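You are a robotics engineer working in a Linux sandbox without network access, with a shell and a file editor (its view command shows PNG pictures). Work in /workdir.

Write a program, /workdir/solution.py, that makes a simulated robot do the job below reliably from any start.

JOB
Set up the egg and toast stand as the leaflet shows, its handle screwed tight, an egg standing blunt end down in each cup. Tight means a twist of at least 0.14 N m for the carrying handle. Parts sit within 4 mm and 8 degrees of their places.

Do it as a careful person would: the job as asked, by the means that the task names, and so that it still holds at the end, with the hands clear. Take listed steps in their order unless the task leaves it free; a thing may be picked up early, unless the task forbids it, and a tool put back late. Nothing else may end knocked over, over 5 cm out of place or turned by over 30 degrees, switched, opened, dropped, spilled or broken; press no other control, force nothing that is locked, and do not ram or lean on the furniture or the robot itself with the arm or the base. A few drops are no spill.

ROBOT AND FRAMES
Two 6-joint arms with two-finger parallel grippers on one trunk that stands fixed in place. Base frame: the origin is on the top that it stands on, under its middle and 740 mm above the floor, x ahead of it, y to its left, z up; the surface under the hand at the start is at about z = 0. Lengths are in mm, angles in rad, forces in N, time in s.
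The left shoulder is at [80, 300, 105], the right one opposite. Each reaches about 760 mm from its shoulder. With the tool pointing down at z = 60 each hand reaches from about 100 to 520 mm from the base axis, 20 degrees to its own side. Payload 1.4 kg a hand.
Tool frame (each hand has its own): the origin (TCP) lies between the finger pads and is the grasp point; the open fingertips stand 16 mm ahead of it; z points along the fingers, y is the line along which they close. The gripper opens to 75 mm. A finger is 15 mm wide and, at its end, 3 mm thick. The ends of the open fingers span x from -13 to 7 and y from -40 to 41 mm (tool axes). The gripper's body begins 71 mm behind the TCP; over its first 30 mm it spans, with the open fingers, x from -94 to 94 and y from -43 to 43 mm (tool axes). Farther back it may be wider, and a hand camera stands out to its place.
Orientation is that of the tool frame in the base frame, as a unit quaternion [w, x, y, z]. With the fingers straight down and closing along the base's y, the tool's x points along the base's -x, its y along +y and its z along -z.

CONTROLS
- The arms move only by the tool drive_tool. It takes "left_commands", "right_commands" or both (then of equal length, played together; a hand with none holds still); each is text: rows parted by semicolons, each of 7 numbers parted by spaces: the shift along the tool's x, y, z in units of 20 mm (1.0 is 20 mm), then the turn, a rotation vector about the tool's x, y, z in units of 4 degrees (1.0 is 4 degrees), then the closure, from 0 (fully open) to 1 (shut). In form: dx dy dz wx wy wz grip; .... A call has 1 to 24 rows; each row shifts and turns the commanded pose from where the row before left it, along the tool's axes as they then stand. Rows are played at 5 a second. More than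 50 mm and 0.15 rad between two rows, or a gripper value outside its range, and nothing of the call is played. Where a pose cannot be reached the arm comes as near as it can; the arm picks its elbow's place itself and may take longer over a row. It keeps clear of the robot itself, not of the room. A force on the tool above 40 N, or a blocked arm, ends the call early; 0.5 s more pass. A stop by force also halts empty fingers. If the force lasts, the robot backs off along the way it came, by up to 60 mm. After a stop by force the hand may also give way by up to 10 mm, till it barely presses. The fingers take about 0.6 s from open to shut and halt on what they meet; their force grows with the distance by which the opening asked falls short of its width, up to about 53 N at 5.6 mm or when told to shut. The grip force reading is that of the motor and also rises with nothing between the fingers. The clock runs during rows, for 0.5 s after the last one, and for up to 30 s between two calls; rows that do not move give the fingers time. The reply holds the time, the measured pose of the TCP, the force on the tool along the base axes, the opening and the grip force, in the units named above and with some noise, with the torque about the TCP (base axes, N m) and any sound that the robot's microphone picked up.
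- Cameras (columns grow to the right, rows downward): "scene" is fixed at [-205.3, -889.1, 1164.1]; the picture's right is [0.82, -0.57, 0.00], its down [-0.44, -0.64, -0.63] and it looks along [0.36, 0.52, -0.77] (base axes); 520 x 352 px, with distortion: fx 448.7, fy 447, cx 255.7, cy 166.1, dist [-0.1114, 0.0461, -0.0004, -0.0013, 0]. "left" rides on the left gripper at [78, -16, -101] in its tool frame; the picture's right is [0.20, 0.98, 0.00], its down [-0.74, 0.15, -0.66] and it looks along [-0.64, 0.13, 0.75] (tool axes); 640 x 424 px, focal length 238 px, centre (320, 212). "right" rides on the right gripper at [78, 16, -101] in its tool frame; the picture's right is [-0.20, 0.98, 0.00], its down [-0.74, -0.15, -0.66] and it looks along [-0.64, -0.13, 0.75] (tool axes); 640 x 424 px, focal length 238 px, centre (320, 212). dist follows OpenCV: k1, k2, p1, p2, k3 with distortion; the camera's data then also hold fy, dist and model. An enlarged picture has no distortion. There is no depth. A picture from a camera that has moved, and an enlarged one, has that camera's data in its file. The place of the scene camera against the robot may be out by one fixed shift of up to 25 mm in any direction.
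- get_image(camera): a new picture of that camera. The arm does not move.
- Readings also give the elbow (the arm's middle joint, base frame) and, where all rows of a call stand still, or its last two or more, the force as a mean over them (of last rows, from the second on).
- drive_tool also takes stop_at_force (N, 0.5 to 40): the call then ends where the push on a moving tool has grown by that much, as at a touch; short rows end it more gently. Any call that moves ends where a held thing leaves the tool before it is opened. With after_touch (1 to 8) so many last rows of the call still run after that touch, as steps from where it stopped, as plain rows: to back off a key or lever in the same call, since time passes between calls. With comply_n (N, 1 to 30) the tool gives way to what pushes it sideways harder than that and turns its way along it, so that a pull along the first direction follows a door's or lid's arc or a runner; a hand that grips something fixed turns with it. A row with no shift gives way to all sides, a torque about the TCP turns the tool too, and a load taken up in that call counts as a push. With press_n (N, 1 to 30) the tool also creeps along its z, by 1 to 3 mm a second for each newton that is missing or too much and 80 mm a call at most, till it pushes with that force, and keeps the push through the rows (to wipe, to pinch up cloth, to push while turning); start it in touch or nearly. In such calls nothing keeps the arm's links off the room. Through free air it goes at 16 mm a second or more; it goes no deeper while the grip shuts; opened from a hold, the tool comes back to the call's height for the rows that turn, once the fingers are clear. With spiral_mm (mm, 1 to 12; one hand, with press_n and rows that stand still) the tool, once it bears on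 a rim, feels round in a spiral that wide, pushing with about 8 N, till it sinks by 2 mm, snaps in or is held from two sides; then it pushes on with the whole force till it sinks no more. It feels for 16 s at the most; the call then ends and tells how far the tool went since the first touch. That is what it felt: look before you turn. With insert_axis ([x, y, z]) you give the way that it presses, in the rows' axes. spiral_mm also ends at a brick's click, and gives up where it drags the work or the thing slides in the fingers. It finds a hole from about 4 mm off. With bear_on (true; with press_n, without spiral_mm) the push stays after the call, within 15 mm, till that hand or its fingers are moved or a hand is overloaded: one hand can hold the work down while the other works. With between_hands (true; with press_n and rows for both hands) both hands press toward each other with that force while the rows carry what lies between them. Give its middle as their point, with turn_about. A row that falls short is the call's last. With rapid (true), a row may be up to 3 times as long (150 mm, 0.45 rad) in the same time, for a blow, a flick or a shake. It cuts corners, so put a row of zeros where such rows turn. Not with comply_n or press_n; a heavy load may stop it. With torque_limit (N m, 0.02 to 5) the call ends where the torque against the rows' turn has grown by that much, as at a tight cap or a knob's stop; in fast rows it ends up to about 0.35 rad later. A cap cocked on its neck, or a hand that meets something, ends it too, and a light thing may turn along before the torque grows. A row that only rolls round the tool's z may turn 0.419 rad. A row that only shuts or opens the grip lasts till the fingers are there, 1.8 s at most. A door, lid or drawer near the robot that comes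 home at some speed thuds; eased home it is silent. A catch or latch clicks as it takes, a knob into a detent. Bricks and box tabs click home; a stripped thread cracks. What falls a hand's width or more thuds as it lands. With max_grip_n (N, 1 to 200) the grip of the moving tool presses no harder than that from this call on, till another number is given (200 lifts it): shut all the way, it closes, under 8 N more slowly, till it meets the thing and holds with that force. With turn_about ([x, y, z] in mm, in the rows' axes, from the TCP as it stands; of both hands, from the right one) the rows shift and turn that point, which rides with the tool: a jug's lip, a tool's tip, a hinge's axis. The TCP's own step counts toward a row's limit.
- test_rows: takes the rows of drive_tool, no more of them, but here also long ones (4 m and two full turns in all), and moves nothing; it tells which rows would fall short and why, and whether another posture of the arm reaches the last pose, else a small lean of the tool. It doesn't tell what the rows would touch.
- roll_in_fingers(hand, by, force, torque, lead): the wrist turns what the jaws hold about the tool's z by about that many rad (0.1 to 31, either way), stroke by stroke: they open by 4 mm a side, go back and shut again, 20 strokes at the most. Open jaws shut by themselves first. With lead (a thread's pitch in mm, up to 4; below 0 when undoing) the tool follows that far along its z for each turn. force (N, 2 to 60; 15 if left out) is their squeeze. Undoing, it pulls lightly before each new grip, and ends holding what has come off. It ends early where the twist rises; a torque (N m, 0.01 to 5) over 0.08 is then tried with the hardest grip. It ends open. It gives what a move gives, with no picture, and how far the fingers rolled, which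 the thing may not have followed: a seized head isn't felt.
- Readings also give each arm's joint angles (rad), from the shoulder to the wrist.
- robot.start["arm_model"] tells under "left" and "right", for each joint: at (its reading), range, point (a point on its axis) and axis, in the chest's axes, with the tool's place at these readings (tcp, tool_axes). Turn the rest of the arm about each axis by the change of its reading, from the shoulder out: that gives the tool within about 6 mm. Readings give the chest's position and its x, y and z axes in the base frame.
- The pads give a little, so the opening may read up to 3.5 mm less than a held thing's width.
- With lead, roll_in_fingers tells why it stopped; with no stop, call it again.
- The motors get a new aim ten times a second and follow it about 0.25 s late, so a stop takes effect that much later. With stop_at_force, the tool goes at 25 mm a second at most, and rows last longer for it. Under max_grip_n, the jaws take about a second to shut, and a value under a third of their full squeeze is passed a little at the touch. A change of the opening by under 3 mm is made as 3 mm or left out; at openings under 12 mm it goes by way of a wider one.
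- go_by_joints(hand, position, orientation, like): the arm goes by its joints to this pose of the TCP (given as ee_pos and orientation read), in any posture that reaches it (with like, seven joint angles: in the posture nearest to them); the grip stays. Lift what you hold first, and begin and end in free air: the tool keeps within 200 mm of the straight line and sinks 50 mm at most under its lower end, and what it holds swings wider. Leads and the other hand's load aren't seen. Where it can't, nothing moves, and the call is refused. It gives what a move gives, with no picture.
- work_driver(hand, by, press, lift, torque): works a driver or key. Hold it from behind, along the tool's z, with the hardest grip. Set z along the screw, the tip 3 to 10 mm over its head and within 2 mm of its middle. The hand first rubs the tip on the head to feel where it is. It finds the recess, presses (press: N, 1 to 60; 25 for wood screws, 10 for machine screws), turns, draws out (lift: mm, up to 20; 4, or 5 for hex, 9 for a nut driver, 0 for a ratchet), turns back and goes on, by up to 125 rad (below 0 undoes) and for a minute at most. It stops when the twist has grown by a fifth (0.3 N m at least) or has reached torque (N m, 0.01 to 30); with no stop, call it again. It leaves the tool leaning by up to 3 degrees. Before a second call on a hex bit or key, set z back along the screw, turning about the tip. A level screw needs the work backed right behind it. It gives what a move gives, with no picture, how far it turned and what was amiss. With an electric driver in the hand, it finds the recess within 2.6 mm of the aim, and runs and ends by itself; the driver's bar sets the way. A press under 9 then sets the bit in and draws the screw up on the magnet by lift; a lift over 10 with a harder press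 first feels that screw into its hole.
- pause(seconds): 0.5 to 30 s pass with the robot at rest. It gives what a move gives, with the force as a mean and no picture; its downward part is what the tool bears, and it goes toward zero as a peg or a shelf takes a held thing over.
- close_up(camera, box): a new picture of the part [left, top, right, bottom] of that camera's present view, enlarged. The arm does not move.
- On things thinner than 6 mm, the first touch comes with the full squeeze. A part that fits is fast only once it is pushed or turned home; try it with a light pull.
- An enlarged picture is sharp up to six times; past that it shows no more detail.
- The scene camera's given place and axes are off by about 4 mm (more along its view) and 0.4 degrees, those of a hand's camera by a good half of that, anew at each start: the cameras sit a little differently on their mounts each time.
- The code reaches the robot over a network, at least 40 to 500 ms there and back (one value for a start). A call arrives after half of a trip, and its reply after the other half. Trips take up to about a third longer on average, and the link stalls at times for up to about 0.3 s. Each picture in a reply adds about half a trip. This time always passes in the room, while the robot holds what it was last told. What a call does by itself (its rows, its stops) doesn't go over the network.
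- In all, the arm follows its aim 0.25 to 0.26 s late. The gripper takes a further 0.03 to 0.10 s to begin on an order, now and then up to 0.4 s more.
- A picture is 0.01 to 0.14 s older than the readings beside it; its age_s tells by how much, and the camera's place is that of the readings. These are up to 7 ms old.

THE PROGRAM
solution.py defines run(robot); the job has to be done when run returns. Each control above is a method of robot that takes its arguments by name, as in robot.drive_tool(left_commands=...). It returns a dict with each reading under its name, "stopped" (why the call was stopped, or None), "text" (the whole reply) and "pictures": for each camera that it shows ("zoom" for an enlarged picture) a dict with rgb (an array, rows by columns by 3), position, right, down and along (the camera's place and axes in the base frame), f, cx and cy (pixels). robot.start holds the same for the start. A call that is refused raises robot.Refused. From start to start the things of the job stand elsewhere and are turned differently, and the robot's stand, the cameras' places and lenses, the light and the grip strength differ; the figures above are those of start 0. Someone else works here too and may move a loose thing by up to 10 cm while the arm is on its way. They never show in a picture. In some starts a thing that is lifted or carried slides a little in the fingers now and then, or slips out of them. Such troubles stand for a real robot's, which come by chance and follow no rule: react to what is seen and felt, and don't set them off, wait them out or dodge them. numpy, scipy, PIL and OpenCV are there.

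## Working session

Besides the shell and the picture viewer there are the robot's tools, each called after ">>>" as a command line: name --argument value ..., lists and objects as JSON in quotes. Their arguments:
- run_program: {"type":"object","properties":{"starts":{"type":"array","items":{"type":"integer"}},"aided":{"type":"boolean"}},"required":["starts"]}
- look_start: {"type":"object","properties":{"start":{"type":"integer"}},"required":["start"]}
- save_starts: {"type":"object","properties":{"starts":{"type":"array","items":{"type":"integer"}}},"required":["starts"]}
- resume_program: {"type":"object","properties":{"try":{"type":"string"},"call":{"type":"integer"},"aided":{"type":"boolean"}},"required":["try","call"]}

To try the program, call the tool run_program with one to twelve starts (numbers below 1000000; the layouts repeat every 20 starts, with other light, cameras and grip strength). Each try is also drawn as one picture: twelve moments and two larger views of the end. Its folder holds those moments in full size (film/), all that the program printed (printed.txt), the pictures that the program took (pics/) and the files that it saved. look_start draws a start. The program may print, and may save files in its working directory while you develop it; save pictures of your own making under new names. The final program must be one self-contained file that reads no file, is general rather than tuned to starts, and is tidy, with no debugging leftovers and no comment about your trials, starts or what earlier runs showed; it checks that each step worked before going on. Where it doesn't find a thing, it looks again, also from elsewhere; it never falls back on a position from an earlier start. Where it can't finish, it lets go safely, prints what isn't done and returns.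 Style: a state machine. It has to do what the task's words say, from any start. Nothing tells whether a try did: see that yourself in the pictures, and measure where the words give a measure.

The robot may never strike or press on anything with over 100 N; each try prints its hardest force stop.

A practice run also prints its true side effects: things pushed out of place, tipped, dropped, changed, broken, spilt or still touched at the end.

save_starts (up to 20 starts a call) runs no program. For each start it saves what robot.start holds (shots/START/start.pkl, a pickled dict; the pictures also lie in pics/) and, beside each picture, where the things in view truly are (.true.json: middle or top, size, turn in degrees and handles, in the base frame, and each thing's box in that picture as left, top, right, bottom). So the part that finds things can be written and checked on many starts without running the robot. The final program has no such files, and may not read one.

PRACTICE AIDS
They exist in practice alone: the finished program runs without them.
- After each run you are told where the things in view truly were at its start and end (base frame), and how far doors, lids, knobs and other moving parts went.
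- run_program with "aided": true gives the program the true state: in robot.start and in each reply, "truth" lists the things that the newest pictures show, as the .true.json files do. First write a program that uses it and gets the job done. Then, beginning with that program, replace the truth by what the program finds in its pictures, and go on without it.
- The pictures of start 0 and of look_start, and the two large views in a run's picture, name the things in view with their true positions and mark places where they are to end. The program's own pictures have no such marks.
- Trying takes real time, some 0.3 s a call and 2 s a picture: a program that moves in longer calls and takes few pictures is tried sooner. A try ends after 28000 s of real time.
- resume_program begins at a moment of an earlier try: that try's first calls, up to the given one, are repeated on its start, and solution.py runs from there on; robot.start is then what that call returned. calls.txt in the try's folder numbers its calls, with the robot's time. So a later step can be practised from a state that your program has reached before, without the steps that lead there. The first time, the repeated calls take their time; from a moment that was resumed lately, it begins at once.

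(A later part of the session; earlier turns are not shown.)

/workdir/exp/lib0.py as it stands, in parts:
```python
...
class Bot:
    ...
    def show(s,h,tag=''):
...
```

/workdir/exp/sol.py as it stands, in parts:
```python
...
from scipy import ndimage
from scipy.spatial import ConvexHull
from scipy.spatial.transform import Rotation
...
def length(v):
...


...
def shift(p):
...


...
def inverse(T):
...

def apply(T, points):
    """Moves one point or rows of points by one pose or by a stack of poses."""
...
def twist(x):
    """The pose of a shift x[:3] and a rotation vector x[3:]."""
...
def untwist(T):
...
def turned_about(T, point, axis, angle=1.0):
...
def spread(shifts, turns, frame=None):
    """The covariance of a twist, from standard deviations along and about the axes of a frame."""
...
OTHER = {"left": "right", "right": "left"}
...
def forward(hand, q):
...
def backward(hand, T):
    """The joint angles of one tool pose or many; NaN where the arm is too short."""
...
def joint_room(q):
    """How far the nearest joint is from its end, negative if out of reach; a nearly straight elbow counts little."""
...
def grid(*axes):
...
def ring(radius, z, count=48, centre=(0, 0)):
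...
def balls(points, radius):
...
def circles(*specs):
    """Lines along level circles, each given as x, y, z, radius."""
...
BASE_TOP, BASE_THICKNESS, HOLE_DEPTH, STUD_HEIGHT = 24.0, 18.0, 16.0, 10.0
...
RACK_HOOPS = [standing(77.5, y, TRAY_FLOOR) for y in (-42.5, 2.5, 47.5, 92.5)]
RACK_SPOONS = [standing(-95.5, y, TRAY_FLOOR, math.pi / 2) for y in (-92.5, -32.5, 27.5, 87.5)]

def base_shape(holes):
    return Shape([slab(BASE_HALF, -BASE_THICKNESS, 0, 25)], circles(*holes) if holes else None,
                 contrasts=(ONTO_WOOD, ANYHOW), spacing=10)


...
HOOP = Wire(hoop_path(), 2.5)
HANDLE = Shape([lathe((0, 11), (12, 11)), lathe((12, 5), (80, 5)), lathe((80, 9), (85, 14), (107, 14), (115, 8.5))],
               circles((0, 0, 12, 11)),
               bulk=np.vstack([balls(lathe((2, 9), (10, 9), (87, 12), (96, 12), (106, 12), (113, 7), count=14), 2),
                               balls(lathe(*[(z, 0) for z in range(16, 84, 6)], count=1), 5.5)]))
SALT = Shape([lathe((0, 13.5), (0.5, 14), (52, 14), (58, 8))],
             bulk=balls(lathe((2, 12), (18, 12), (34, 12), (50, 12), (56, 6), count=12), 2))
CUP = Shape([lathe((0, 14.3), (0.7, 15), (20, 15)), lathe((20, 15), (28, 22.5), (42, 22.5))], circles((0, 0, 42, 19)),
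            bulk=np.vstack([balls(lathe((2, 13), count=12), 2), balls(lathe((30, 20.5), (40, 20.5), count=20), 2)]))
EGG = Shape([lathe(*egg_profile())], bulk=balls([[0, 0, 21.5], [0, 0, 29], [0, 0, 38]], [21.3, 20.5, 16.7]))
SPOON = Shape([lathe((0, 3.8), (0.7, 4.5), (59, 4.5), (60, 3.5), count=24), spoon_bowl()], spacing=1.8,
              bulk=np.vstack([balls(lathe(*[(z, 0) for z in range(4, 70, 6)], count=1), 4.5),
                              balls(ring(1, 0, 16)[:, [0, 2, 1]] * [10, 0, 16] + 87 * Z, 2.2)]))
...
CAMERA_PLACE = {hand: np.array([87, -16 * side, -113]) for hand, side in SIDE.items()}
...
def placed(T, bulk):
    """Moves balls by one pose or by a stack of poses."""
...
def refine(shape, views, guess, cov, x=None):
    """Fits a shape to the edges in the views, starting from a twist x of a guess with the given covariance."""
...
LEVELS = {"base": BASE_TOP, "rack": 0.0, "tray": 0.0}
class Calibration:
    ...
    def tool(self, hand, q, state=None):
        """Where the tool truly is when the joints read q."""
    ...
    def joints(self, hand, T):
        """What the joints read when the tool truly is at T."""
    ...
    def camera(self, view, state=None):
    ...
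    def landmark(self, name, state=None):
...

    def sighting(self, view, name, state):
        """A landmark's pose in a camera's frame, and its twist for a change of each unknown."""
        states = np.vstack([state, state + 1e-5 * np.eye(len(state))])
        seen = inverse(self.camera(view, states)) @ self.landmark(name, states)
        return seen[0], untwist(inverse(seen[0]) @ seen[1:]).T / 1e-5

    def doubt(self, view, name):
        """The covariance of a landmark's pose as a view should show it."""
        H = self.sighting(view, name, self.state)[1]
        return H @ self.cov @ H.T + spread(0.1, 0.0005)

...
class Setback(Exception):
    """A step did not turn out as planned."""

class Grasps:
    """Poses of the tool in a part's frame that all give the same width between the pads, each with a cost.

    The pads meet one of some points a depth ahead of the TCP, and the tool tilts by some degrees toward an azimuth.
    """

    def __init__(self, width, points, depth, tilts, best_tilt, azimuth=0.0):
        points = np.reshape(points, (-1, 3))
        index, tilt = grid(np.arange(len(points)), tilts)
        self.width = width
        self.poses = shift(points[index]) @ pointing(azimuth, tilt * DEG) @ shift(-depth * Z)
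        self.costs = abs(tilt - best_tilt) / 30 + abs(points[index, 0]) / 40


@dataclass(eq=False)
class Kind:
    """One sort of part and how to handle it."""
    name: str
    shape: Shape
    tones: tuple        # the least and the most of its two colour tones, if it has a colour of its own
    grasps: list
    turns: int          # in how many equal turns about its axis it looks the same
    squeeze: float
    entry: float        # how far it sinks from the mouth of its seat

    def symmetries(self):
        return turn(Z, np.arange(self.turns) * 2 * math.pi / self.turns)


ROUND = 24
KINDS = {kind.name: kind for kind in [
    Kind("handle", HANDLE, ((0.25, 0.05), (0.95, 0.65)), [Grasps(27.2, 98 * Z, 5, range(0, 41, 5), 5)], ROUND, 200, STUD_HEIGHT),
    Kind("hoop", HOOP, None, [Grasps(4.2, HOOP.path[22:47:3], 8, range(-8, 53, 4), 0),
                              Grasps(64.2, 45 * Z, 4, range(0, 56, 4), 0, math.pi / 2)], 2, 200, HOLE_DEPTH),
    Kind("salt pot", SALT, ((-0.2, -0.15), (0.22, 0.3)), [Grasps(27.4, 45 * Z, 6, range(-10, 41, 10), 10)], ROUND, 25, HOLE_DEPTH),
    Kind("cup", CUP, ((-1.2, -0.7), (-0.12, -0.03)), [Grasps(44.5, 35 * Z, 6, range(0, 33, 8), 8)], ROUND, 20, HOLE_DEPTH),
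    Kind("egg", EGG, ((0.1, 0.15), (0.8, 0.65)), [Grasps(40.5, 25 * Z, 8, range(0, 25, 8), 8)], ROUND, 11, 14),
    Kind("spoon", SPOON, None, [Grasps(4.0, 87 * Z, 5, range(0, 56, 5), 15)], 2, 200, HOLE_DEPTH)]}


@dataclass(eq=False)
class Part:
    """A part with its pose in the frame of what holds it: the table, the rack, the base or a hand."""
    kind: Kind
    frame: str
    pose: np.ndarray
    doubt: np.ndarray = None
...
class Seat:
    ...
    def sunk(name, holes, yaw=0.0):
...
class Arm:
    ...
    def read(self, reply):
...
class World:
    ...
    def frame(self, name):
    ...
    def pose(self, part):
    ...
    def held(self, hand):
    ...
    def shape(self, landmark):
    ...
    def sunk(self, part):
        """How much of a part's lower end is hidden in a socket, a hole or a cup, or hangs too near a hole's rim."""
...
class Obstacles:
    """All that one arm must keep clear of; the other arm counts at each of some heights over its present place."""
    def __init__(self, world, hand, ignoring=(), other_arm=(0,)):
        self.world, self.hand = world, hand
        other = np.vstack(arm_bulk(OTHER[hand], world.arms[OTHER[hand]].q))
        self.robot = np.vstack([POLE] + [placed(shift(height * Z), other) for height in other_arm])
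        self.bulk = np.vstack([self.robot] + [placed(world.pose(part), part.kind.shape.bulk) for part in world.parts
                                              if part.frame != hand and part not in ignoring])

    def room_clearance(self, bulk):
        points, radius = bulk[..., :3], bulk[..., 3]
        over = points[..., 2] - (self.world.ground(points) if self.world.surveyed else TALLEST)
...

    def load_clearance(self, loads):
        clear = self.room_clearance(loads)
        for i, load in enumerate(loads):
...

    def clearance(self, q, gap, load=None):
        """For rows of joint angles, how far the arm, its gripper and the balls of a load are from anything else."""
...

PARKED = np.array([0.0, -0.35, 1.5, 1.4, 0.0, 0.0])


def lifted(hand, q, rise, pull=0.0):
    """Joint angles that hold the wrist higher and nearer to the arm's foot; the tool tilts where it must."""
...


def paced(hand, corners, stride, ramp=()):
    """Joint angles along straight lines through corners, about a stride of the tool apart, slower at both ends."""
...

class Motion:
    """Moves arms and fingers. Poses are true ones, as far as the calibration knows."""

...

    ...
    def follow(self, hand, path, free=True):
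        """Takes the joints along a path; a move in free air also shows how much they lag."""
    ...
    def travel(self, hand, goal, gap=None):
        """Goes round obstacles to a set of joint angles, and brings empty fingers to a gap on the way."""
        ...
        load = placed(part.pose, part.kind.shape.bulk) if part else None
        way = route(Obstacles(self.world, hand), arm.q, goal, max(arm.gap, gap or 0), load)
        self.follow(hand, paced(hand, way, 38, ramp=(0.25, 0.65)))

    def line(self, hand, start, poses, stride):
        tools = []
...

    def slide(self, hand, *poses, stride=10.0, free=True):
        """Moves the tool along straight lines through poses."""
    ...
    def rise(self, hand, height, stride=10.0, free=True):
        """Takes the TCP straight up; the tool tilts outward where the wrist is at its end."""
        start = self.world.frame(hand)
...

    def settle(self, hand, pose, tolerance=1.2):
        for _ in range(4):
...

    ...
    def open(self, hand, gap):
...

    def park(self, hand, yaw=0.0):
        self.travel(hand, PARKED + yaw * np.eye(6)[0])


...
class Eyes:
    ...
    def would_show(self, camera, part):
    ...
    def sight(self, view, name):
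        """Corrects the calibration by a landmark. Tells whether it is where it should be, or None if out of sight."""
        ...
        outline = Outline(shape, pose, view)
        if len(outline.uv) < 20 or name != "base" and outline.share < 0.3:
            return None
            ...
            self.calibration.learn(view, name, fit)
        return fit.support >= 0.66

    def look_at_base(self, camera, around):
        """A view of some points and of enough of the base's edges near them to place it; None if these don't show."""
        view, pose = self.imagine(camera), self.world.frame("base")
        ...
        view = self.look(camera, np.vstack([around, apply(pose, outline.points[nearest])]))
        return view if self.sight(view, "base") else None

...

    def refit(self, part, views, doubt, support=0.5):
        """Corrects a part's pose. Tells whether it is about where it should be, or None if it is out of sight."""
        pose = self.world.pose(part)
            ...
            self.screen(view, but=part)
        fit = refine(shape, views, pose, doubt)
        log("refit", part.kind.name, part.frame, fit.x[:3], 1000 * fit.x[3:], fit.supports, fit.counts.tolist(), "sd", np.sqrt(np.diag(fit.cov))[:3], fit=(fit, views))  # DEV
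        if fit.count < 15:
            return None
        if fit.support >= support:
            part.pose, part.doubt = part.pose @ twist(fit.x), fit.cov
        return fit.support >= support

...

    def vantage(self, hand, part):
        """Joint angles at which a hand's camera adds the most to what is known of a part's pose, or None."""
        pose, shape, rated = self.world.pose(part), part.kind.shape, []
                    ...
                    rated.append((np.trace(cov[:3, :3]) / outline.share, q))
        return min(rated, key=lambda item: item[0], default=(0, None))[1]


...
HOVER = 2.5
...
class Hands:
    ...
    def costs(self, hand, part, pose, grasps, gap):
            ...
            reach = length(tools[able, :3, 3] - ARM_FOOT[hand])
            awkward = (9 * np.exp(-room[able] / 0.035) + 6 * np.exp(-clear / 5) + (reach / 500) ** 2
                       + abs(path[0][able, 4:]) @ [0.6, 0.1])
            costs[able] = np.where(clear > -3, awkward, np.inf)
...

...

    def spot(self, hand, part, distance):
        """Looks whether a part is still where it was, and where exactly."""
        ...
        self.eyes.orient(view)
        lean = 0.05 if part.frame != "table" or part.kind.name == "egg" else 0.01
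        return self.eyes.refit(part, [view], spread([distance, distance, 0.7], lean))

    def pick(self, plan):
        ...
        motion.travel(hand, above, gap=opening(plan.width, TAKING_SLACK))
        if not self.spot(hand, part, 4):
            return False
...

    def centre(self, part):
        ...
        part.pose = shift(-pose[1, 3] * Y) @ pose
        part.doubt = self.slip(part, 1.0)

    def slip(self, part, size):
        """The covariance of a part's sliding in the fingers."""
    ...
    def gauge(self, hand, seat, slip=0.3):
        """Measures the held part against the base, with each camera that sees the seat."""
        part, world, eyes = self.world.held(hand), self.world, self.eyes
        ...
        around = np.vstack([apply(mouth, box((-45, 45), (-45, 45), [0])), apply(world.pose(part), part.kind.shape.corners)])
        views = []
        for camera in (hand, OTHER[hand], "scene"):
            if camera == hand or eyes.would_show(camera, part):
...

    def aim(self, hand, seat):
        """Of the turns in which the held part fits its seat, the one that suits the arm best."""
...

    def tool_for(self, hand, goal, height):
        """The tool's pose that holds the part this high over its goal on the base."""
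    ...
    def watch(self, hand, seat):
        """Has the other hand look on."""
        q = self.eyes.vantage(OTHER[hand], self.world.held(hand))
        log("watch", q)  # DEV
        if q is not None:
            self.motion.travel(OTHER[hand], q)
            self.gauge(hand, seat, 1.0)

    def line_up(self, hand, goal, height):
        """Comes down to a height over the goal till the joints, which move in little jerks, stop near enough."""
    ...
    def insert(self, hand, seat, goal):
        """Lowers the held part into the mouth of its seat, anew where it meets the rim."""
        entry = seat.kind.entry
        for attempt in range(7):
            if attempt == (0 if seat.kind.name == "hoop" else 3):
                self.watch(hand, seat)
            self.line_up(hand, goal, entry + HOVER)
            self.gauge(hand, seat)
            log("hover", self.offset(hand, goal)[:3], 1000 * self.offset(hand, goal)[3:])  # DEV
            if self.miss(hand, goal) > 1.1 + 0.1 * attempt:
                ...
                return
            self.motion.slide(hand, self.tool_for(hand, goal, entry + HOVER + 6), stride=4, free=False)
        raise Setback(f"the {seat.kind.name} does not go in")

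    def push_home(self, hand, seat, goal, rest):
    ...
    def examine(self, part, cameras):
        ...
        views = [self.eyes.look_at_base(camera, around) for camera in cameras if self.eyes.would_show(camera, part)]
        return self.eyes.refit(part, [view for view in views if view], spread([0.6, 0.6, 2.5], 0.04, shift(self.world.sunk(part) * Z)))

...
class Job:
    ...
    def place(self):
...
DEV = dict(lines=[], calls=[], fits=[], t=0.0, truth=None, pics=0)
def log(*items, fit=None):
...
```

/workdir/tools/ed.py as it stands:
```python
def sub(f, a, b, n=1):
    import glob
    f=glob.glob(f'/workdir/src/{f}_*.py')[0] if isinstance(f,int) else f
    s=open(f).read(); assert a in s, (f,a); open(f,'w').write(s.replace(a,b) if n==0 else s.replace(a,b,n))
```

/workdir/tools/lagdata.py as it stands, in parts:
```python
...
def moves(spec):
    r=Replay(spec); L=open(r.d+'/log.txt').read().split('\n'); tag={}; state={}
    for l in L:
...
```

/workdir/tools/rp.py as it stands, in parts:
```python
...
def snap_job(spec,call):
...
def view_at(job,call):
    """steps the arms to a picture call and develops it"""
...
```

>>> run_program --starts '[13,3]'

```text
start 13: the program ran to its end; ended at 532 s after 374 calls; force stops 0; side effects: cr salt is still touched; picture: runs/017_start13/film.png
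truly, at the start (base frame, mm): cruet base middle [332.0, -233.0, 17.0], turned -14.0 degrees; toast hoop middle [424.0, 168.0, 47.0], turned -94.0 degrees; egg cup middle [265.0, -445.0, 25.0], turned -90.0 degrees; boiled egg middle [455.0, -447.0, 31.0], turned -90.0 degrees; egg spoon middle [252.0, 176.0, 57.0], turned -94.0 degrees; toast hoop middle [421.0, 123.0, 47.0], turned -94.0 degrees; egg cup middle [265.0, -528.0, 25.0], turned -90.0 degrees; boiled egg middle [377.0, -447.0, 31.0], turned -90.0 degrees; egg spoon middle [247.0, 116.0, 57.0], turned -94.0 degrees; toast hoop middle [418.0, 78.0, 47.0], turned -94.0 degrees; egg cup middle [257.0, -651.0, 25.0], turned 153.0 degrees; boiled egg middle [455.0, -527.0, 31.0], turned -90.0 degrees; egg spoon middle [243.0, 56.0, 57.0], turned -94.0 degrees; toast hoop middle [414.0, 33.0, 47.0], turned -94.0 degrees; egg cup middle [383.0, -600.0, 25.0], turned 49.0 degrees; boiled egg middle [377.0, -527.0, 31.0], turned -90.0 degrees
truly, at the end (base frame, mm): cruet base middle [332.0, -233.0, 17.0], turned -14.0 degrees; toast hoop middle [287.0, -221.0, 51.0], turned 166.0 degrees; egg cup middle [265.0, -445.0, 25.0], turned -90.0 degrees; boiled egg middle [455.0, -447.0, 31.0], turned -90.0 degrees; egg spoon middle [251.0, 175.0, 57.0], turned -94.0 degrees; toast hoop middle [376.0, -243.0, 51.0], turned -14.0 degrees; egg cup middle [265.0, -528.0, 25.0], turned -90.0 degrees; boiled egg middle [377.0, -447.0, 31.0], turned -90.0 degrees; egg spoon middle [247.0, 116.0, 57.0], turned -94.0 degrees; toast hoop middle [308.0, -228.0, 51.0], turned 166.0 degrees; egg cup middle [257.0, -651.0, 25.0], turned 153.0 degrees; boiled egg middle [455.0, -527.0, 31.0], turned -90.0 degrees; egg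 spoon middle [242.0, 56.0, 57.0], turned -94.0 degrees; toast hoop middle [355.0, -238.0, 51.0], turned -13.0 degrees; egg cup middle [383.0, -600.0, 25.0], turned 49.0 degrees; boiled egg middle [377.0, -527.0, 31.0], turned -90.0 degrees
Setback: the right arm does not reach
Setback: the salt pot does not show in the fingers
Setback: the salt pot does not show in the fingers
Setback: the salt pot does not show in the fingers

start 3: the program ran to its end; ended at 987 s after 641 calls; force stops 0; side effects: none; picture: runs/017_start3/film.png
truly, at the start (base frame, mm): cruet base middle [311.0, -292.0, 17.0], turned 16.0 degrees; toast hoop middle [443.0, 110.0, 47.0], turned -90.0 degrees; egg cup middle [293.0, -463.0, 25.0], turned 171.0 degrees; boiled egg middle [463.0, -500.0, 31.0], turned -90.0 degrees; egg spoon middle [270.0, 105.0, 57.0], turned -90.0 degrees; toast hoop middle [443.0, 65.0, 47.0], turned -90.0 degrees; egg cup middle [273.0, -580.0, 25.0], turned -90.0 degrees; boiled egg middle [385.0, -500.0, 31.0], turned -90.0 degrees; egg spoon middle [270.0, 45.0, 57.0], turned -90.0 degrees; toast hoop middle [443.0, 20.0, 47.0], turned -90.0 degrees; boiled egg middle [463.0, -580.0, 31.0], turned -90.0 degrees; egg spoon middle [270.0, -15.0, 57.0], turned -90.0 degrees; toast hoop middle [443.0, -25.0, 47.0], turned -90.0 degrees; egg cup middle [357.0, -667.0, 25.0], turned -90.0 degrees; boiled egg middle [385.0, -580.0, 31.0], turned -90.0 degrees; egg spoon middle [270.0, -75.0, 57.0], turned -90.0 degrees
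truly, at the end (base frame, mm): cruet base middle [311.0, -292.0, 17.0], turned 16.0 degrees; toast hoop middle [268.0, -304.0, 51.0], turned -164.0 degrees; egg cup middle [389.0, -227.0, 29.0], turned -143.0 degrees; boiled egg middle [233.0, -355.0, 63.0], turned 150.0 degrees; egg spoon middle [258.0, -246.0, 61.0], turned -164.0 degrees; toast hoop middle [357.0, -279.0, 51.0], turned -164.0 degrees; egg cup middle [233.0, -355.0, 29.0], turned -89.0 degrees; boiled egg middle [411.0, -305.0, 64.0], turned -135.0 degrees; egg spoon middle [291.0, -359.0, 61.0], turned -164.0 degrees; toast hoop middle [288.0, -299.0, 51.0], turned -164.0 degrees; egg cup middle [411.0, -305.0, 29.0], turned -145.0 degrees; boiled egg middle [212.0, -279.0, 64.0], turned -15.0 degrees; egg spoon middle [332.0, -224.0, 61.0], turned -164.0 degrees; toast hoop middle [337.0, -285.0, 51.0], turned 16.0 degrees; egg cup middle [211.0, -279.0, 29.0], turned -74.0 degrees; boiled egg middle [390.0, -228.0, 63.0], turned 32.0 degrees
Setback: the hoop does not go home
Setback: the left arm has no free way
Setback: the right arm has no free way
Setback: the right arm has no free way
Setback: the base is not where it was
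```

```bash
cd /workdir; cat > tools/sum.py <<'EOF'
# compact summary of runs: tools/sum.py 17 [start]
import sys,glob,re
for d in sorted(glob.glob('/workdir/runs/%03d_start%s'%(int(sys.argv[1]),sys.argv[2] if sys.argv[2:] else '*'))):
    print(d.split('/')[-1]); cur=None; out=[]
    for l in open(d+'/log.txt'):
        p=l.replace('[',' ').replace(']',' ').split()
        if len(p)<3 or not p[0].isdigit():
            out.append('\n  '+l.rstrip()[:150]); continue
        k=p[2]
        if k=='PLAN':
            p=l.replace('salt pot','salt').split(); out.append(' | %s %s %s%s%s%s'%(p[0],p[3],p[4][0].upper(),'w'*(float(p[5])>60),p[6],'*'*(' True ' in l)))
            out.append(' ')
        elif k=='lined': out.append('.')
        elif k=='hover': out.append('h')
        elif k=='tap': out.append('T')
        elif k=='watch': out.append('W' if p[3]!='None' else 'w')
        elif k=='stroke': out.append('s'); last=p[-2:]
        elif k=='SEATED':
            v=list(map(float,p[-5:])); out.append(' %s%s %.1f,%.1f,%.0f°'%('(%s)'%','.join(last) if p[3]=='handle' else '','' if p[-6]=='True' else p[-6],(v[0]**2+v[1]**2)**.5,v[2],v[3]))
        elif k in('SETBACK','NO','REFUSED','real','!','Traceback','LOST','FINAL'): out.append('\n  '+l.rstrip()[:150]+'\n  ')
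    print(re.sub(r'\n\s*\n','\n',''.join(out)).rstrip())
EOF
python3 tools/sum.py 17
```

```text
017_start13
 | 21 handle R10 ...h.hTssssssss (0.48,0.52) 0.2,-0.5,0° | 145 hoop R20* W..hT  0.7,-1.1,0° | 174 hoop R8 W..h......hT  0.3,-0.7,2° | 214 hoop Rw40 W....hT  0.4,-1.0,1° | 245 hoop R48 W.....h.hT  0.6,-1.0,3° | 291 hoop Rw44 
  295 422s SETBACK the right arm does not reach
   | 300 hoop Rw48 W.hT  1.0,0.2,4° | 327 salt R10 ...hT
  349 506s SETBACK the salt pot does not show in the fingers
  ..
  358 517s SETBACK the salt pot does not show in the fingers
  ..hT
  371 529s SETBACK the salt pot does not show in the fingers
  374 531s real 759 s, cpu 50 s
017_start3
 | 22 handle R10 ...hTssssssss (0.66,0.69) 0.2,-0.7,0° | 131 hoop R16* W....hT  0.6,-1.8,1° | 160 hoop R8 W..h.hT  0.6,-1.6,2° | 190 hoop Rw40 W..hT  0.6,-0.9,1° | 217 hoop R32 W...hT
  244 430s SETBACK the hoop does not go home
  W
  250 437s SETBACK the left arm has no free way
  W.h..hT  0.2,-0.9,0° | 277 hoop R44 
  284 488s SETBACK the right arm has no free way
  287 491s SETBACK the right arm has no free way
  W...hT  1.1,-0.9,5° | 310 salt R40 ....hT  1.2,0.0,0° | 337 cup R0 ..hT  0.8,0.0,2° | 358 cup R0 ..h...hT  1.3,-0.4,2° | 387 cup R0 ...h...hT  1.2,-0.8,3° | 417 cup R0 ....h.hT  1.0,-0.2,3° | 444 egg R8 ....h.hT  1.2,-0.6,2° | 473 egg R0 .hT  0.7,0.5,2° | 490 egg R0 ..hT  1.1,0.5,1° | 513 egg R16 ..hT  1.8,0.3,4° | 535 spoon R10 ...
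  551 868s SETBACK the base is not where it was
  .hT  1.4,-0.4,2° | 568 spoon R15 ...h.hT  0.8,3.2,3° | 595 spoon R15 ...hT  1.1,0.1,2° | 619 spoon R15 ..hT  1.3,-2.2,1°
  641 986s real 1421 s, cpu 80 s
```

```bash
cd /workdir && L(){ awk -v a=$2 -v b=$3 '$1>=a && $1<=b' runs/017_start$1/log.txt | grep -v -E "lined|sight (rack|tray)" | cut -c1-165; echo; }; L 13 291 295; L 13 344 349; L 3 237 244; L 3 281 284;  L 3 545 551
```

```text
291 411s sight base scene [-0.00 -0.02 0.08] [-0.07 0.13 -0.10] 0.94 200 #148
291 411s refit hoop base [-0.33 -0.29 -0.80] [-45.1 -6.7 -5.8] [0.77 0.93] [100, 67] sd [0.30 0.08 0.15] #149
291 411s SEATED hoop True [0.58 -0.18 -1.01] 3.28 -0.09
291 411s == choose
291 411s PLAN hoop right 64.20 44 [-0.0 -2.8 47.9] to [-48.0 0.0] False [5.6]
291 411s == fetch
295 422s refit hoop rack [0.15 1.09 0.83] [-99.6 -21.9 -99.2] [0.69] [118] sd [0.35 0.93 0.19] #150
295 422s SETBACK the right arm does not reach
295 422s == recover

345 501s sight base right [0.14 -0.72 -0.19] [-0.88 -1.36 -0.59] 0.87 60 #179
345 501s refit salt pot right [-0.01 -0.11 -0.05] [-2.01 0.28 -0.14] [0.93] [15] sd [0.30 0.36 0.59] #180
345 501s hover [-0.6 -0.2 19.6] [-0.48 0.00 1.73]
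346 503s tap [0.1 0.6 8.4] [0.28 -2.03 -0.74] [-0.70 0.70 0.70]
347 505s home [0.81 -1.20 -0.50] [-2.7 -4.0 5.2] [-0.30 -1.20 1.70]
349 506s sight base right [-0.25 0.13 -0.37] [-1.24 1.58 1.50] 0.92 53 #181
349 506s refit salt pot right [0.06 0.21 -0.08] [4.6 -1.5 1.1] [1.00] [10] sd [0.90 2.03 1.19] #182
349 506s refit salt pot right [0.27 0.68 -0.18] [13.8 -6.2 4.0] [1.00] [10] sd [2.3 3.7 2.9] #183
349 506s SETBACK the salt pot does not show in the fingers
349 506s == recover

237 424s sight base left [0.25 -0.05 -0.07] [0.14 -0.73 1.16] 0.97 125 #122
238 424s sight base scene [0.04 0.01 -0.03] [-0.15 0.31 -0.21] 1.00 97 #123
238 424s refit hoop right [-0.03 0.04 -0.03] [0.5 -5.7 1.0] [0.89 0.46 0.50] [76, 94, 44] sd [0.12 0.05 0.14] #124
238 424s hover [-0.3 -0.1 18.8] [-0.0 -5.1 -2.0]
239 427s tap [-0.5 0.7 12.0] [3.1 3.8 1.5] [2.0 0.8 6.2]
240 429s home [-0.1 3.8 11.2] [18.1 -2.6 2.3] [1.6 2.4 12.5]
242 430s sight base right [0.00 -0.06 0.06] [0.50 1.09 -1.04] 0.94 170 #125
243 430s sight base left [0.29 -0.03 -0.05] [-0.18 -0.45 1.12] 0.95 127 #126
244 430s sight base scene [0.03 -0.00 -0.04] [-0.18 0.24 -0.13] 0.99 104 #127
244 430s refit hoop right [-6.1 -2.6 3.2] [-43.0 2.3 0.6] [0.96 0.92 0.89] [69, 90, 44] sd [0.09 0.05 0.10] #128
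244 430s rests [-6.7 1.0 14.9] [-25.2 2.2 3.8]
244 430s SETBACK the hoop does not go home
244 430s == recover

282 485s refit hoop rack [0.11 -1.53 0.55] [2.4 0.6 -6.9] [0.75] [118] sd [1.51 0.25 0.39] #161
283 487s gripped hoop 3.90 [0.13 -0.24 1.58]
284 488s == place
284 488s tight route right -17.12
284 488s SETBACK the right arm has no free way
284 488s == recover

545 860s sight base scene [-0.01 0.01 -0.03] [-0.15 -0.03 -0.06] 0.99 77 #307
545 860s refit spoon right [1.23 0.22 -0.46] [8.6 -22.1 0.4] [0.95 0.90] [39, 40] sd [0.10 0.08 0.29] #308
551 868s SETBACK the base is not where it was
551 868s == recover
```

```bash
cd /workdir && python3 tools/fits.py 17:3 3 520 124f c551 c544 c282; cp v/a.png v/b.png;  python3 tools/fits.py 17:13 3 520 150f 180f 182f; python3 -c "
import cv2,numpy as np
a,b=cv2.imread('/workdir/v/a.png'),cv2.imread('/workdir/v/b.png'); cv2.imwrite('/workdir/v/c.png',np.vstack([b,a]))"
```

```text
(no output)
```

View /workdir/v/c.png

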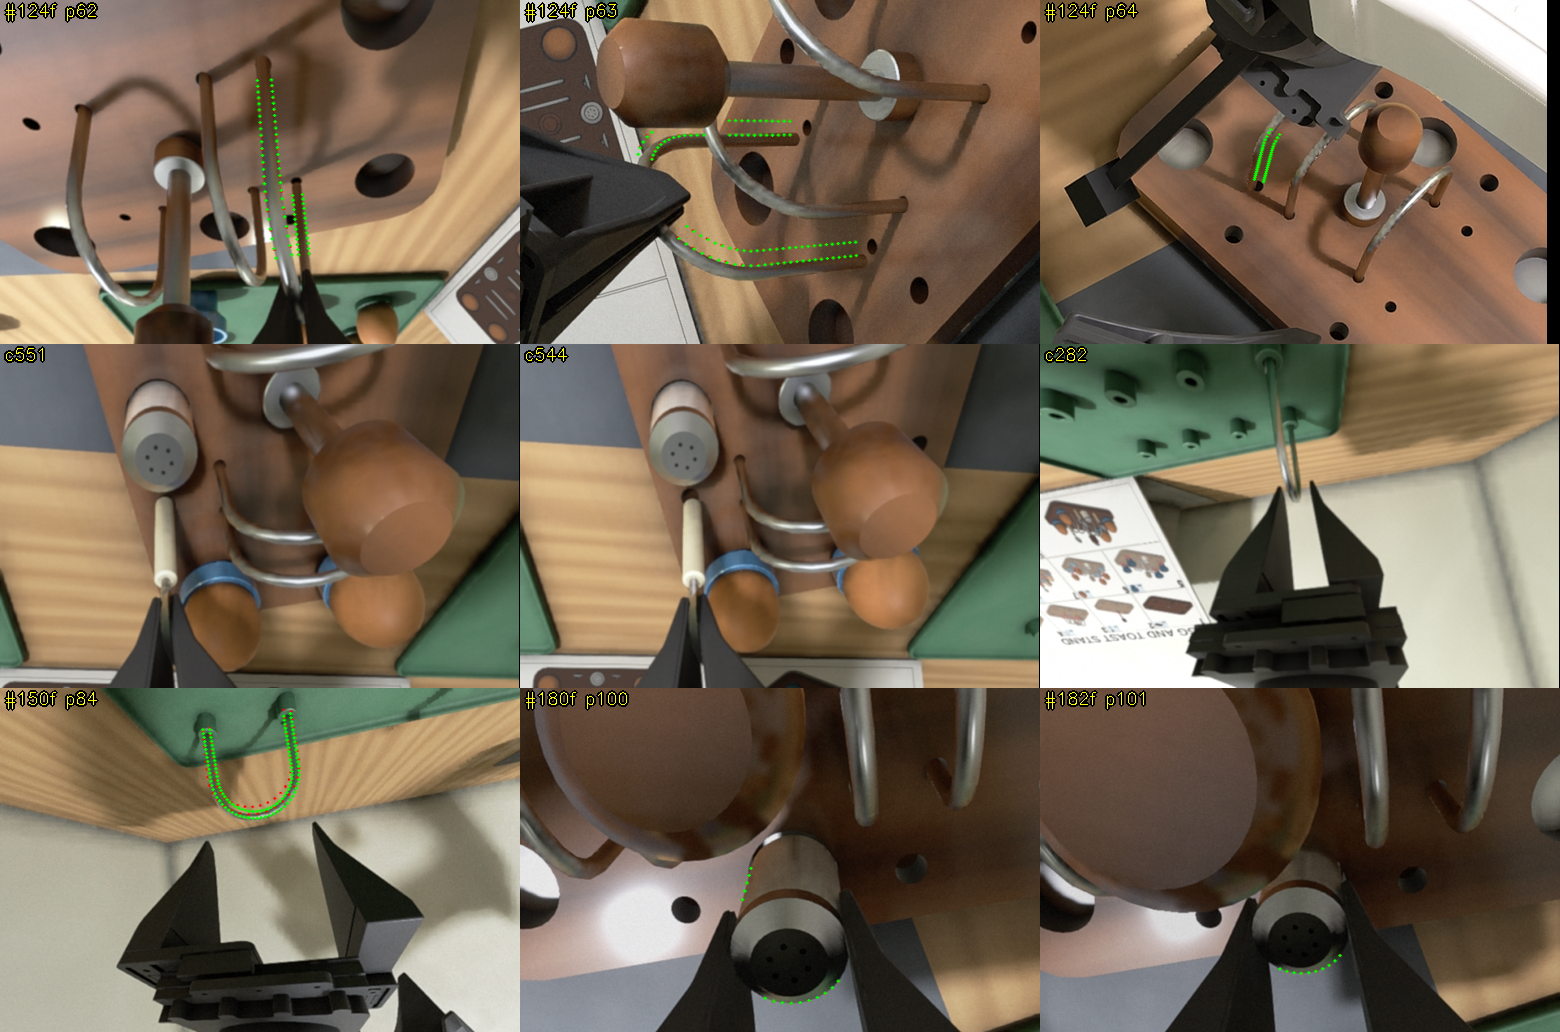

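```bash
cd /workdir && cat > /tmp/a.py <<'EOF'
import sys; sys.path[:0]=['/workdir/tools','/workdir/exp']
from rp import *
from sol import *
np.set_printoptions(precision=2)
job,st=snap_job('17:3',284); w=job.world; h='right'; p=w.held(h); H=job.hands
goal=H.aim(h,job.seat); g=w.calibration.joints(h,H.tool_for(h,goal,30)); s=w.arms[h].q; print(s,g)
ob=Obstacles(w,h); load=placed(p.pose,p.kind.shape.bulk)
for d in ((75,0),(130,130),(190,40)):
    way=[s,lifted(h,s,*d),lifted(h,g,*d),g]; q=paced(h,way,30); T=w.calibration.tool(h,q)
    print(d,ob.clearance(q,4,load).round().astype(int).tolist()); print('  z',(T@p.pose)[:,2,3].round().astype(int).tolist()); print(way[2])
EOF
python3 /tmp/a.py; grep -h "tight route" runs/01[67]*/log.txt
```

```text
[0.93 0.96 0.58 1.1  0.59 0.79] [ 0.39 -0.25  2.1   1.4   0.79  1.74]
(75, 0) [40, 40, 40, 40, 40, 40, 40, 40, 40, 40, 40, 40, 40, 40, 36, 14, 6, 13, 0, 14]
  z [47, 73, 96, 104, 112, 118, 124, 128, 132, 134, 135, 135, 134, 131, 127, 122, 116, 91, 64, 38]
[ 0.39 -0.22  1.78  1.53  0.79  1.74]
(130, 130) [38, 40, 40, 40, 40, 40, 40, 40, 40, 40, 40, 40, 40, 40, 40, 40, 40, 40, 40, 40, 40, 40, 38, 18, 14, 6, 5, 14]
  z [44, 67, 89, 109, 127, 144, 155, 164, 173, 180, 186, 192, 197, 201, 205, 207, 209, 210, 210, 210, 209, 202, 173, 144, 116, 88, 62, 38]
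[ 0.39 -0.57  1.73  1.53  0.79  1.74]
(190, 40) [40, 40, 40, 40, 40, 40, 40, 40, 40, 40, 40, 40, 40, 40, 40, 40, 40, 40, 40, 40, 40, 40, 40, 40, 40, 40, 40, 35, 14, 9, -3, 14]
  z [47, 73, 98, 123, 146, 168, 188, 208, 217, 222, 227, 233, 238, 243, 248, 252, 257, 262, 266, 271, 275, 279, 283, 269, 235, 202, 171, 141, 112, 86, 61, 38]
[ 0.39 -0.13  1.18  1.53  0.79  1.74]
173 263s tight route right -3.00
147 279s tight route right -7.61
152 287s tight route right -0.06
175 325s tight route right -0.70
139 249s tight route right -1.41
213 364s tight route right -2.38
132 223s tight route right -7.99
186 302s tight route right -3.75
575 803s tight route left -12.18
352 507s tight route right -2.32
138 261s tight route right -2.03
250 437s tight route left -17.27
284 488s tight route right -17.12
287 491s tight route right -14.11
290 494s tight route right -11.30
```

```bash
cd /workdir && python3 - <<'EOF'
import sys; sys.path[:0]=['/workdir/tools']
from ed import sub
s=open('src/6_motion.py').read()
a=s.index('def lifted('); b=s.index('class Motion:')
s=s[:a]+'''def displaced(hand, q, offset):
    """Joint angles that move the TCP by an offset; the tool tilts outward, or else comes nearer, where it must."""
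    T = shift(offset) @ forward(hand, q)
    outward = np.array([math.cos(q[0]), math.sin(q[0]), 0])
    pulls, tilts = grid(np.arange(0, 200, 25), np.arange(0, 0.7, 0.02))
    options = backward(hand, shift(np.outer(-pulls, outward)) @ turned_about(T, T[:3, 3], np.cross(outward, Z), tilts))
    options = options[(joint_room(options) > min(0.02, joint_room(q) - 0.01)) & (abs(options[:, 0] - q[0]) < 0.6)]
    return options[0] if len(options) else q


def lifted(hand, q, rise, pull=0.0):
    return displaced(hand, q, [-pull * math.cos(q[0]), -pull * math.sin(q[0]), rise])


def paced(hand, path, strides):
    """Joint angles along a dense path, about a stride of the tool apart."""
    tools = forward(hand, path)
    steps = untwist(inverse(tools[:-1]) @ tools[1:])
    run = np.r_[0, np.cumsum(np.maximum(length(steps[:, :3]), 320 * length(steps[:, 3:])) / strides + 1e-9)]
    at = np.linspace(0, run[-1], math.ceil(run[-1]) + 1)
    return np.stack([np.interp(at, run, angles) for angles in path.T], 1)


class Router:
    """Finds an arm's way round obstacles, with a margin that may shrink only toward the way's two ends."""

    def __init__(self, obstacles, gap, load):
        self.obstacles, self.hand, self.gap, self.load = obstacles, obstacles.hand, gap, load

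    def through(self, *corners):
        return paced(self.hand, np.vstack([np.linspace(a, b, 16) for a, b in zip(corners, corners[1:])]), 10)

    def clearance(self, path):
        return self.obstacles.clearance(path, self.gap, self.load)

    def spare(self, path):
        clear, gained = self.clearance(path), 2.0 * np.arange(len(path)) - 2
        return (clear - np.minimum(MARGIN, np.minimum(clear[0] + gained, clear[-1] + gained[::-1]))).min()

    def best(self, paths):
        """The first of some paths that keeps its margin, or else the one that comes nearest to it."""
        rated = []
        for path in paths:
            rated.append((self.spare(path), path))
            if rated[-1][0] >= 0:
                break
        return max(rated, key=lambda item: item[0])[1]

    def arch(self, start, goal):
        outs, ins = ([lifted(self.hand, q, *detour) for detour in DETOURS] for q in (start, goal))
        return self.best(sorted([self.through(start, a, b, goal) for a in outs for b in ins], key=len))

    def way_out(self, q):
        """The roomiest short path out of a tight place."""
        offsets = np.vstack([ring(20, 40, 8), ring(45, 25, 8), ring(35, 75, 8), [40 * Z, 80 * Z]])
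        paths = [np.linspace(q, displaced(self.hand, q, offset), 8) for offset in offsets]
        return min(paths, key=lambda path: np.exp(-self.clearance(path) / 6) @ [0, 1, 1, 1, 1, 1, 1, 4])

    def ways(self, start, goal):
        yield self.arch(start, goal)
        out, back = self.way_out(start), self.way_out(goal)[::-1]
        for head, tail in (([start], back), (out, [goal]), (out, back)):
            yield self.through(*head, *self.arch(head[-1], tail[0]), *tail)

    def route(self, start, goal):
        """The joint angles for each row of a move, which is slower at its ends and in tight places."""
        path = self.best(self.ways(start, goal))
        if self.spare(path) < 0: log("tight route", self.hand, self.spare(path))  # DEV
        if self.spare(path) < -0.7 * MARGIN:
            raise Setback(f"the {self.hand} arm has no free way")
        ramp = 10 + 9 * np.arange(len(path) - 1)
        room = 1.3 * ndimage.minimum_filter1d(self.clearance(path), 3)[1:]
        return paced(self.hand, path, np.clip(np.min([room, ramp, ramp[::-1]], axis=0), 8, 38))[1:]


'''+s[b:]
a=s.index('        way = route(Obstacles'); b=s.index('    def line(self')
s=s[:a]+'''        self.follow(hand, Router(Obstacles(self.world, hand), max(arm.gap, gap or 0), load).route(arm.q, goal))

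'''+s[b:]
a=s.index('        """Takes the TCP straight up'); b=s.index('    def settle(')
s=s[:a]+'''        goal = self.calibration.tool(hand, lifted(hand, self.world.arms[hand].q, height))
        self.slide(hand, goal, stride=stride, free=free)

'''+s[b:]
s=s.replace('''1.5, 1.4, 0.0, 0.0])
''','''1.5, 1.4, 0.0, 0.0])
DETOURS = [(0, 0), (35, 0), (75, 0), (125, 0), (60, 80), (130, 130), (190, 40)]   # upward, and toward the arm's foot
MARGIN = 18.0
''')
open('src/6_motion.py','w').write(s)
# sockets as obstacles
sub(2,'''

def base_shape(holes):''','''SOCKETS = np.vstack([balls([apply(T, [[30, 0, 6], [-30, 0, 6]]) for T in RACK_HOOPS], 7.5),
                     balls([apply(T, 6 * Z) for T in RACK_SPOONS], 9.5)])


def base_shape(holes):''')
sub(5,'''                                              if part.frame != hand and part not in ignoring])
''','''                                              if part.frame != hand and part not in ignoring])
        if "rack" in world.landmarks:
            self.bulk = np.vstack([self.bulk, placed(world.frame("rack"), SOCKETS)])
''')
sub(2,'''(52, 14), (58, 8))],
''','''(52, 14), (58, 8))], circles((0, 0, 58, 8)), spacing=2.0,
''')
# doubt of any pose
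sub(4,'''    def sighting(self, view, name, state):
        """A landmark's pose in a camera's frame, and its twist for a change of each unknown."""
        states = np.vstack([state, state + 1e-5 * np.eye(len(state))])
        seen = inverse(self.camera(view, states)) @ self.landmark(name, states)
''','''    def sighting(self, view, name, state, pose=np.eye(4)):
        """A pose on a landmark or the table in a camera's frame, and its twist for a change of each unknown."""
        states = np.vstack([state, state + 1e-5 * np.eye(len(state))])
        seen = inverse(self.camera(view, states)) @ (self.landmark(name, states) @ pose if name in LEVELS else pose)
''')
sub(4,'''    def doubt(self, view, name):
        """The covariance of a landmark's pose as a view should show it."""
        H = self.sighting(view, name, self.state)[1]''','''    def doubt(self, view, name, pose=np.eye(4)):
        """The covariance of such a pose as a view should show it."""
        H = self.sighting(view, name, self.state, pose)[1]''')
sub(7,'''    def refit(self, part, views, doubt, support=0.5):
        """Corrects a part's pose. Tells whether it is about where it should be, or None if it is out of sight."""''',
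'''    def refit(self, part, views, *doubts):
        """Corrects a part's pose within the first doubt, or within a later one if that fits clearly better.

        Tells whether the part is there, or None if it is out of sight.
        """''')
sub(7,'''        fit = refine(shape, views, pose, doubt)
        log("refit"''','''        fits = [refine(shape, views, pose, doubt) for doubt in doubts]
        fit = fits[np.argmax([fit.support * min(1, fit.count / (0.7 * fits[0].count + 1)) - 0.07 * i for i, fit in enumerate(fits)])]
        log("refit"''')
sub(7,'''        if fit.support >= support:
            part.pose, part.doubt = part.pose @ twist(fit.x), fit.cov
        return fit.support >= support''','''        if fit.support >= 0.58:
            part.pose, part.doubt = part.pose @ twist(fit.x), fit.cov
        return fit.support >= 0.58''')
sub(7,'''        """A view of some points and of enough of the base's edges near them to place it; None if these don't show."""''',
'''        """A view of some points with the base's edges near them, and whether the base is where it should be."""''')
sub(7,'return view if self.sight(view, "base") else None','return view, self.sight(view, "base")')
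sub(7,'if len(outline.uv) < 20 or','if len(outline.uv) < 16 or')
sub(7,'''        return fit.support >= 0.66''','''        return fit.support >= 0.66 or (None if fit.count < 40 else False)''')
sub(8,'''        lean = 0.05 if part.frame != "table" or part.kind.name == "egg" else 0.01
        return self.eyes.refit(part, [view], spread([distance, distance, 0.7], lean))''',
'''        doubt = self.calibration.doubt(view, part.frame, part.pose) + self.looseness(part)
        return self.eyes.refit(part, [view], *(doubt + spread([d, d, 0.3], 0.005) for d in (0.4 * distance, distance)))''')
sub(8,'''    def spot(self''','''    def looseness(self, part):
        """The covariance of a part's play in what it stands in."""
        return spread(0.5, part.kind.lean, shift(self.world.sunk(part) / 2 * Z))

    def spot(self''')
sub(8,'self.spot(hand, part, 4)','self.spot(hand, part, 5)')
sub(8,'part.doubt = self.slip(part, 1.0)','part.doubt = part.doubt + self.slip(part, 1.0)')
s=open('src/8_hands.py').read()
a=s.index('        views = []\n        for camera in (hand, OTHER'); b=s.index('    def aim(')
s=s[:a]+'''        cameras = [hand] + [camera for camera in (OTHER[hand], "scene") if eyes.would_show(camera, part)]
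        views, seen = zip(*(eyes.look_at_base(camera, around) for camera in cameras))
        if False in seen and True not in seen:
            raise Setback("the base is not where it was")
        views = [view for view, placed_by_base in zip(views, seen) if placed_by_base or view.camera == hand]
        if eyes.refit(part, views, *(part.doubt + self.slip(part, size) for size in (slip, 3.0))) is False:
            raise Setback(f"the {part.kind.name} does not show in the fingers")
        return True in seen

'''+s[b:]
s=s.replace('''with each camera that sees the seat."""''','''with each camera that sees it. Tells if one saw the base."""''')
s=s.replace('''        return self.eyes.refit(part, [view for view in views if view], spread([0.6, 0.6, 2.5], 0.04, shift(self.world.sunk(part) * Z)))''',
'''        return self.eyes.refit(part, [view for view, seen in views if seen is not False],
                               self.looseness(part) + spread([0.3, 0.3, 2.5], 0.01))''')
s=s.replace('''        entry = seat.kind.entry
        for attempt in range(7):
            if attempt == (0 if seat.kind.name == "hoop" else 3):
                self.watch(hand, seat)
            self.line_up(hand, goal, entry + HOVER)
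            self.gauge(hand, seat)
''','''        entry, sure = seat.kind.entry, seat.kind.name != "hoop"
        for attempt in range(7):
            if not sure:
                self.watch(hand, seat)
            self.line_up(hand, goal, entry + HOVER)
            sure = self.gauge(hand, seat) and attempt < 2
''')
s=s.replace('''entry + HOVER + 6), stride=4, free=False)
''','''entry + HOVER + 6), stride=4, free=False)
            sure = False
''')
s=s.replace('''        """Has the other hand look on."""
        q = self.eyes.vantage(OTHER[hand], self.world.held(hand))
        log("watch", q)  # DEV
        if q is not None:
            self.motion.travel(OTHER[hand], q)
            self.gauge(hand, seat, 1.0)
''','''        """Has the other hand look on, unless it does already."""
        if self.motion.is_parked(OTHER[hand]) and self.motion.visit(OTHER[hand], self.eyes.vantages(OTHER[hand], self.world.held(hand))):
            log("watch", self.world.arms[OTHER[hand]].q)  # DEV
            self.gauge(hand, seat, 1.0)
''')
s=s.replace('''(9 * np.exp(-room[able] / 0.035) + 6 * np.exp(-clear / 5) + (reach / 500) ** 2
                       + abs(path[0][able, 4:]) @ [0.6, 0.1])''','''(9 * np.exp(-room[able] / 0.035) + 5 * np.exp(-clear / 4.5) + np.exp(-clear / 15)
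                       + (reach / 500) ** 2 + abs(path[0][able, 4:]) @ [0.6, 0.1] + 0.6 * blind)''')
s=s.replace('''            awkward = (9''','''            sight_lines = np.linspace(apply(pose, part.kind.entry * Z), apply(tools[able], CAMERA_PLACE[hand]), 16, axis=1)
            blind = obstacles.blocks(sight_lines[:, 2:])
            awkward = (9''')
open('src/8_hands.py','w').write(s)
sub(5,'''    def load_clearance(''','''    def blocks(self, lines):
        """Whether anything stands in each of some lines of points."""
        distance, nearest = KDTree(self.bulk[:, :3]).query(lines)
        return (distance - self.bulk[nearest, 3] < 6).any(-1)

    def load_clearance(''')
sub(1,'import ConvexHull','import ConvexHull, KDTree')
sub(7,'''    def vantage(self, hand, part):
        """Joint angles at which a hand's camera adds the most to what is known of a part's pose, or None."""''','''    def vantages(self, hand, part):
        """Joint angles at which a hand's camera sees a part; first those that add the most to what is known of it."""''')
sub(7,'return min(rated, key=lambda item: item[0], default=(0, None))[1]','return [q for _, q in sorted(rated, key=lambda item: item[0])]')
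sub(6,'''    def park(self''','''    def visit(self, hand, goals):
        """Goes to the first of some goals to which there is a free way. Tells whether there was one."""
        for goal in goals[:4]:
            try:
                self.travel(hand, goal)
                return True
            except NoWay:
                continue
        return False

    def is_parked(self, hand):
        return abs(self.world.arms[hand].q - PARKED).max() < 0.1

    def park(self''')
sub(6,'raise Setback(f"the {self.hand} arm has no free way")','raise NoWay(f"the {self.hand} arm has no free way")')
sub(5,'''class Grasps:''','''class NoWay(Setback):
    """An arm cannot get to a place, and has not set out."""


class Grasps:''')
s=open('src/5_world.py').read()
a=s.index('ROUND = 24'); b=s.index('@dataclass(eq=False)\nclass Part')
s=s[:a]+'''ROUND = 24
KINDS = {kind.name: kind for kind in [
    Kind("handle", HANDLE, ((0.25, 0.05), (0.95, 0.65)), ROUND, 200, STUD_HEIGHT, (0.01, 0.01, 0.01),
         [Grasps(27.2, 98 * Z, 5, range(0, 41, 5), 5)]),
    Kind("hoop", HOOP, None, 2, 200, HOLE_DEPTH, (0.05, 0.005, 0.012),
         [Grasps(4.2, HOOP.path[22:47:3], 8, range(-8, 53, 4), 0), Grasps(64.2, 45 * Z, 4, range(0, 56, 4), 0, math.pi / 2)]),
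    Kind("salt pot", SALT, ((-0.2, -0.15), (0.22, 0.3)), ROUND, 25, HOLE_DEPTH, (0.015, 0.015, 0.01),
         [Grasps(27.4, 45 * Z, 6, range(-10, 41, 10), 10)]),
    Kind("cup", CUP, ((-1.2, -0.7), (-0.12, -0.03)), ROUND, 20, HOLE_DEPTH, (0.015, 0.015, 0.01),
         [Grasps(44.5, 35 * Z, 6, range(0, 33, 8), 8)]),
    Kind("egg", EGG, ((0.1, 0.15), (0.8, 0.65)), ROUND, 11, 14, (0.05, 0.05, 0.01),
         [Grasps(40.5, 25 * Z, 8, range(0, 25, 8), 8)]),
    Kind("spoon", SPOON, None, 2, 200, HOLE_DEPTH, (0.035, 0.035, 0.05),
         [Grasps(4.0, 87 * Z, 5, range(0, 56, 5), 15)])]}


'''+s[b:]
s=s.replace('''    grasps: list
    turns: int ''','''    turns: int ''').replace('''from the mouth of its seat
''','''from the mouth of its seat
    lean: tuple         # how much it may lean and turn where it stands
    grasps: list
''')
open('src/5_world.py','w').write(s)
EOF
tools/build.sh; cat > /tmp/a.py <<'EOF'
import sys; sys.path[:0]=['/workdir/tools','/workdir/exp']
from rp import *
from sol import *
np.set_printoptions(precision=2)
for spec,c in (('17:3',284),('16:5',575),('16:5',132),('16:1',147)):
    job,st=snap_job(spec,c); w=job.world; h=job.plan.hand; p=w.held(h); H=job.hands
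    goal=H.aim(h,job.seat); g=w.calibration.joints(h,H.tool_for(h,goal,30)); s=w.arms[h].q
    R=Router(Obstacles(w,h),p.width,placed(p.pose,p.kind.shape.bulk)); t=time.time(); q=R.route(s,g); print(spec,'%.1fs'%(time.time()-t),R.clearance(q).round().astype(int).tolist())
job,st=snap_job('17:13',291); v=view_at(job,295); job.eyes.look=lambda *a:v; job.hands.spot('right',job.plan.part,5)
job,st=snap_job('17:13',327); t=time.time(); st(); print(time.time()-t)
print('\n'.join(DEV['lines']))
EOF
python3 /tmp/a.py
```

```text
17:3 0.7s [11, 28, 40, 40, 40, 40, 40, 40, 40, 40, 40, 40, 40, 40, 26, 19, 29, 40, 40, 40, 31, 24, 20, 14]
16:5 1.4s [23, 40, 40, 40, 40, 40, 40, 40, 40, 40, 40, 40, 40, 40, 40, 40, 35, 27, 16, 11, 8, 6, 6, 7, 5, 5, 9, 11, 11]
16:5 1.6s [35, 40, 40, 40, 40, 40, 40, 40, 40, 40, 40, 40, 37, 22, 19, 16, 15, 17, 12, 8, 8]
16:1 1.1s [18, 34, 34, 40, 40, 40, 40, 40, 40, 40, 37, 26, 21, 22, 25, 30, 36, 34, 38, 31, 20, 14]
0.1080026626586914
0 0s tight route left -11.95
0 0s tight route right -2.14
0 0s refit hoop base [0.00 0.00 0.00] [0.00 0.00 0.00] [0.00] [0] sd [2.81 2.69 1.68] #0
0 0s PLAN salt pot right 27.40 40 [-3.3 1.9 49.6] to [0.0 -54.0] False [5.3]
```

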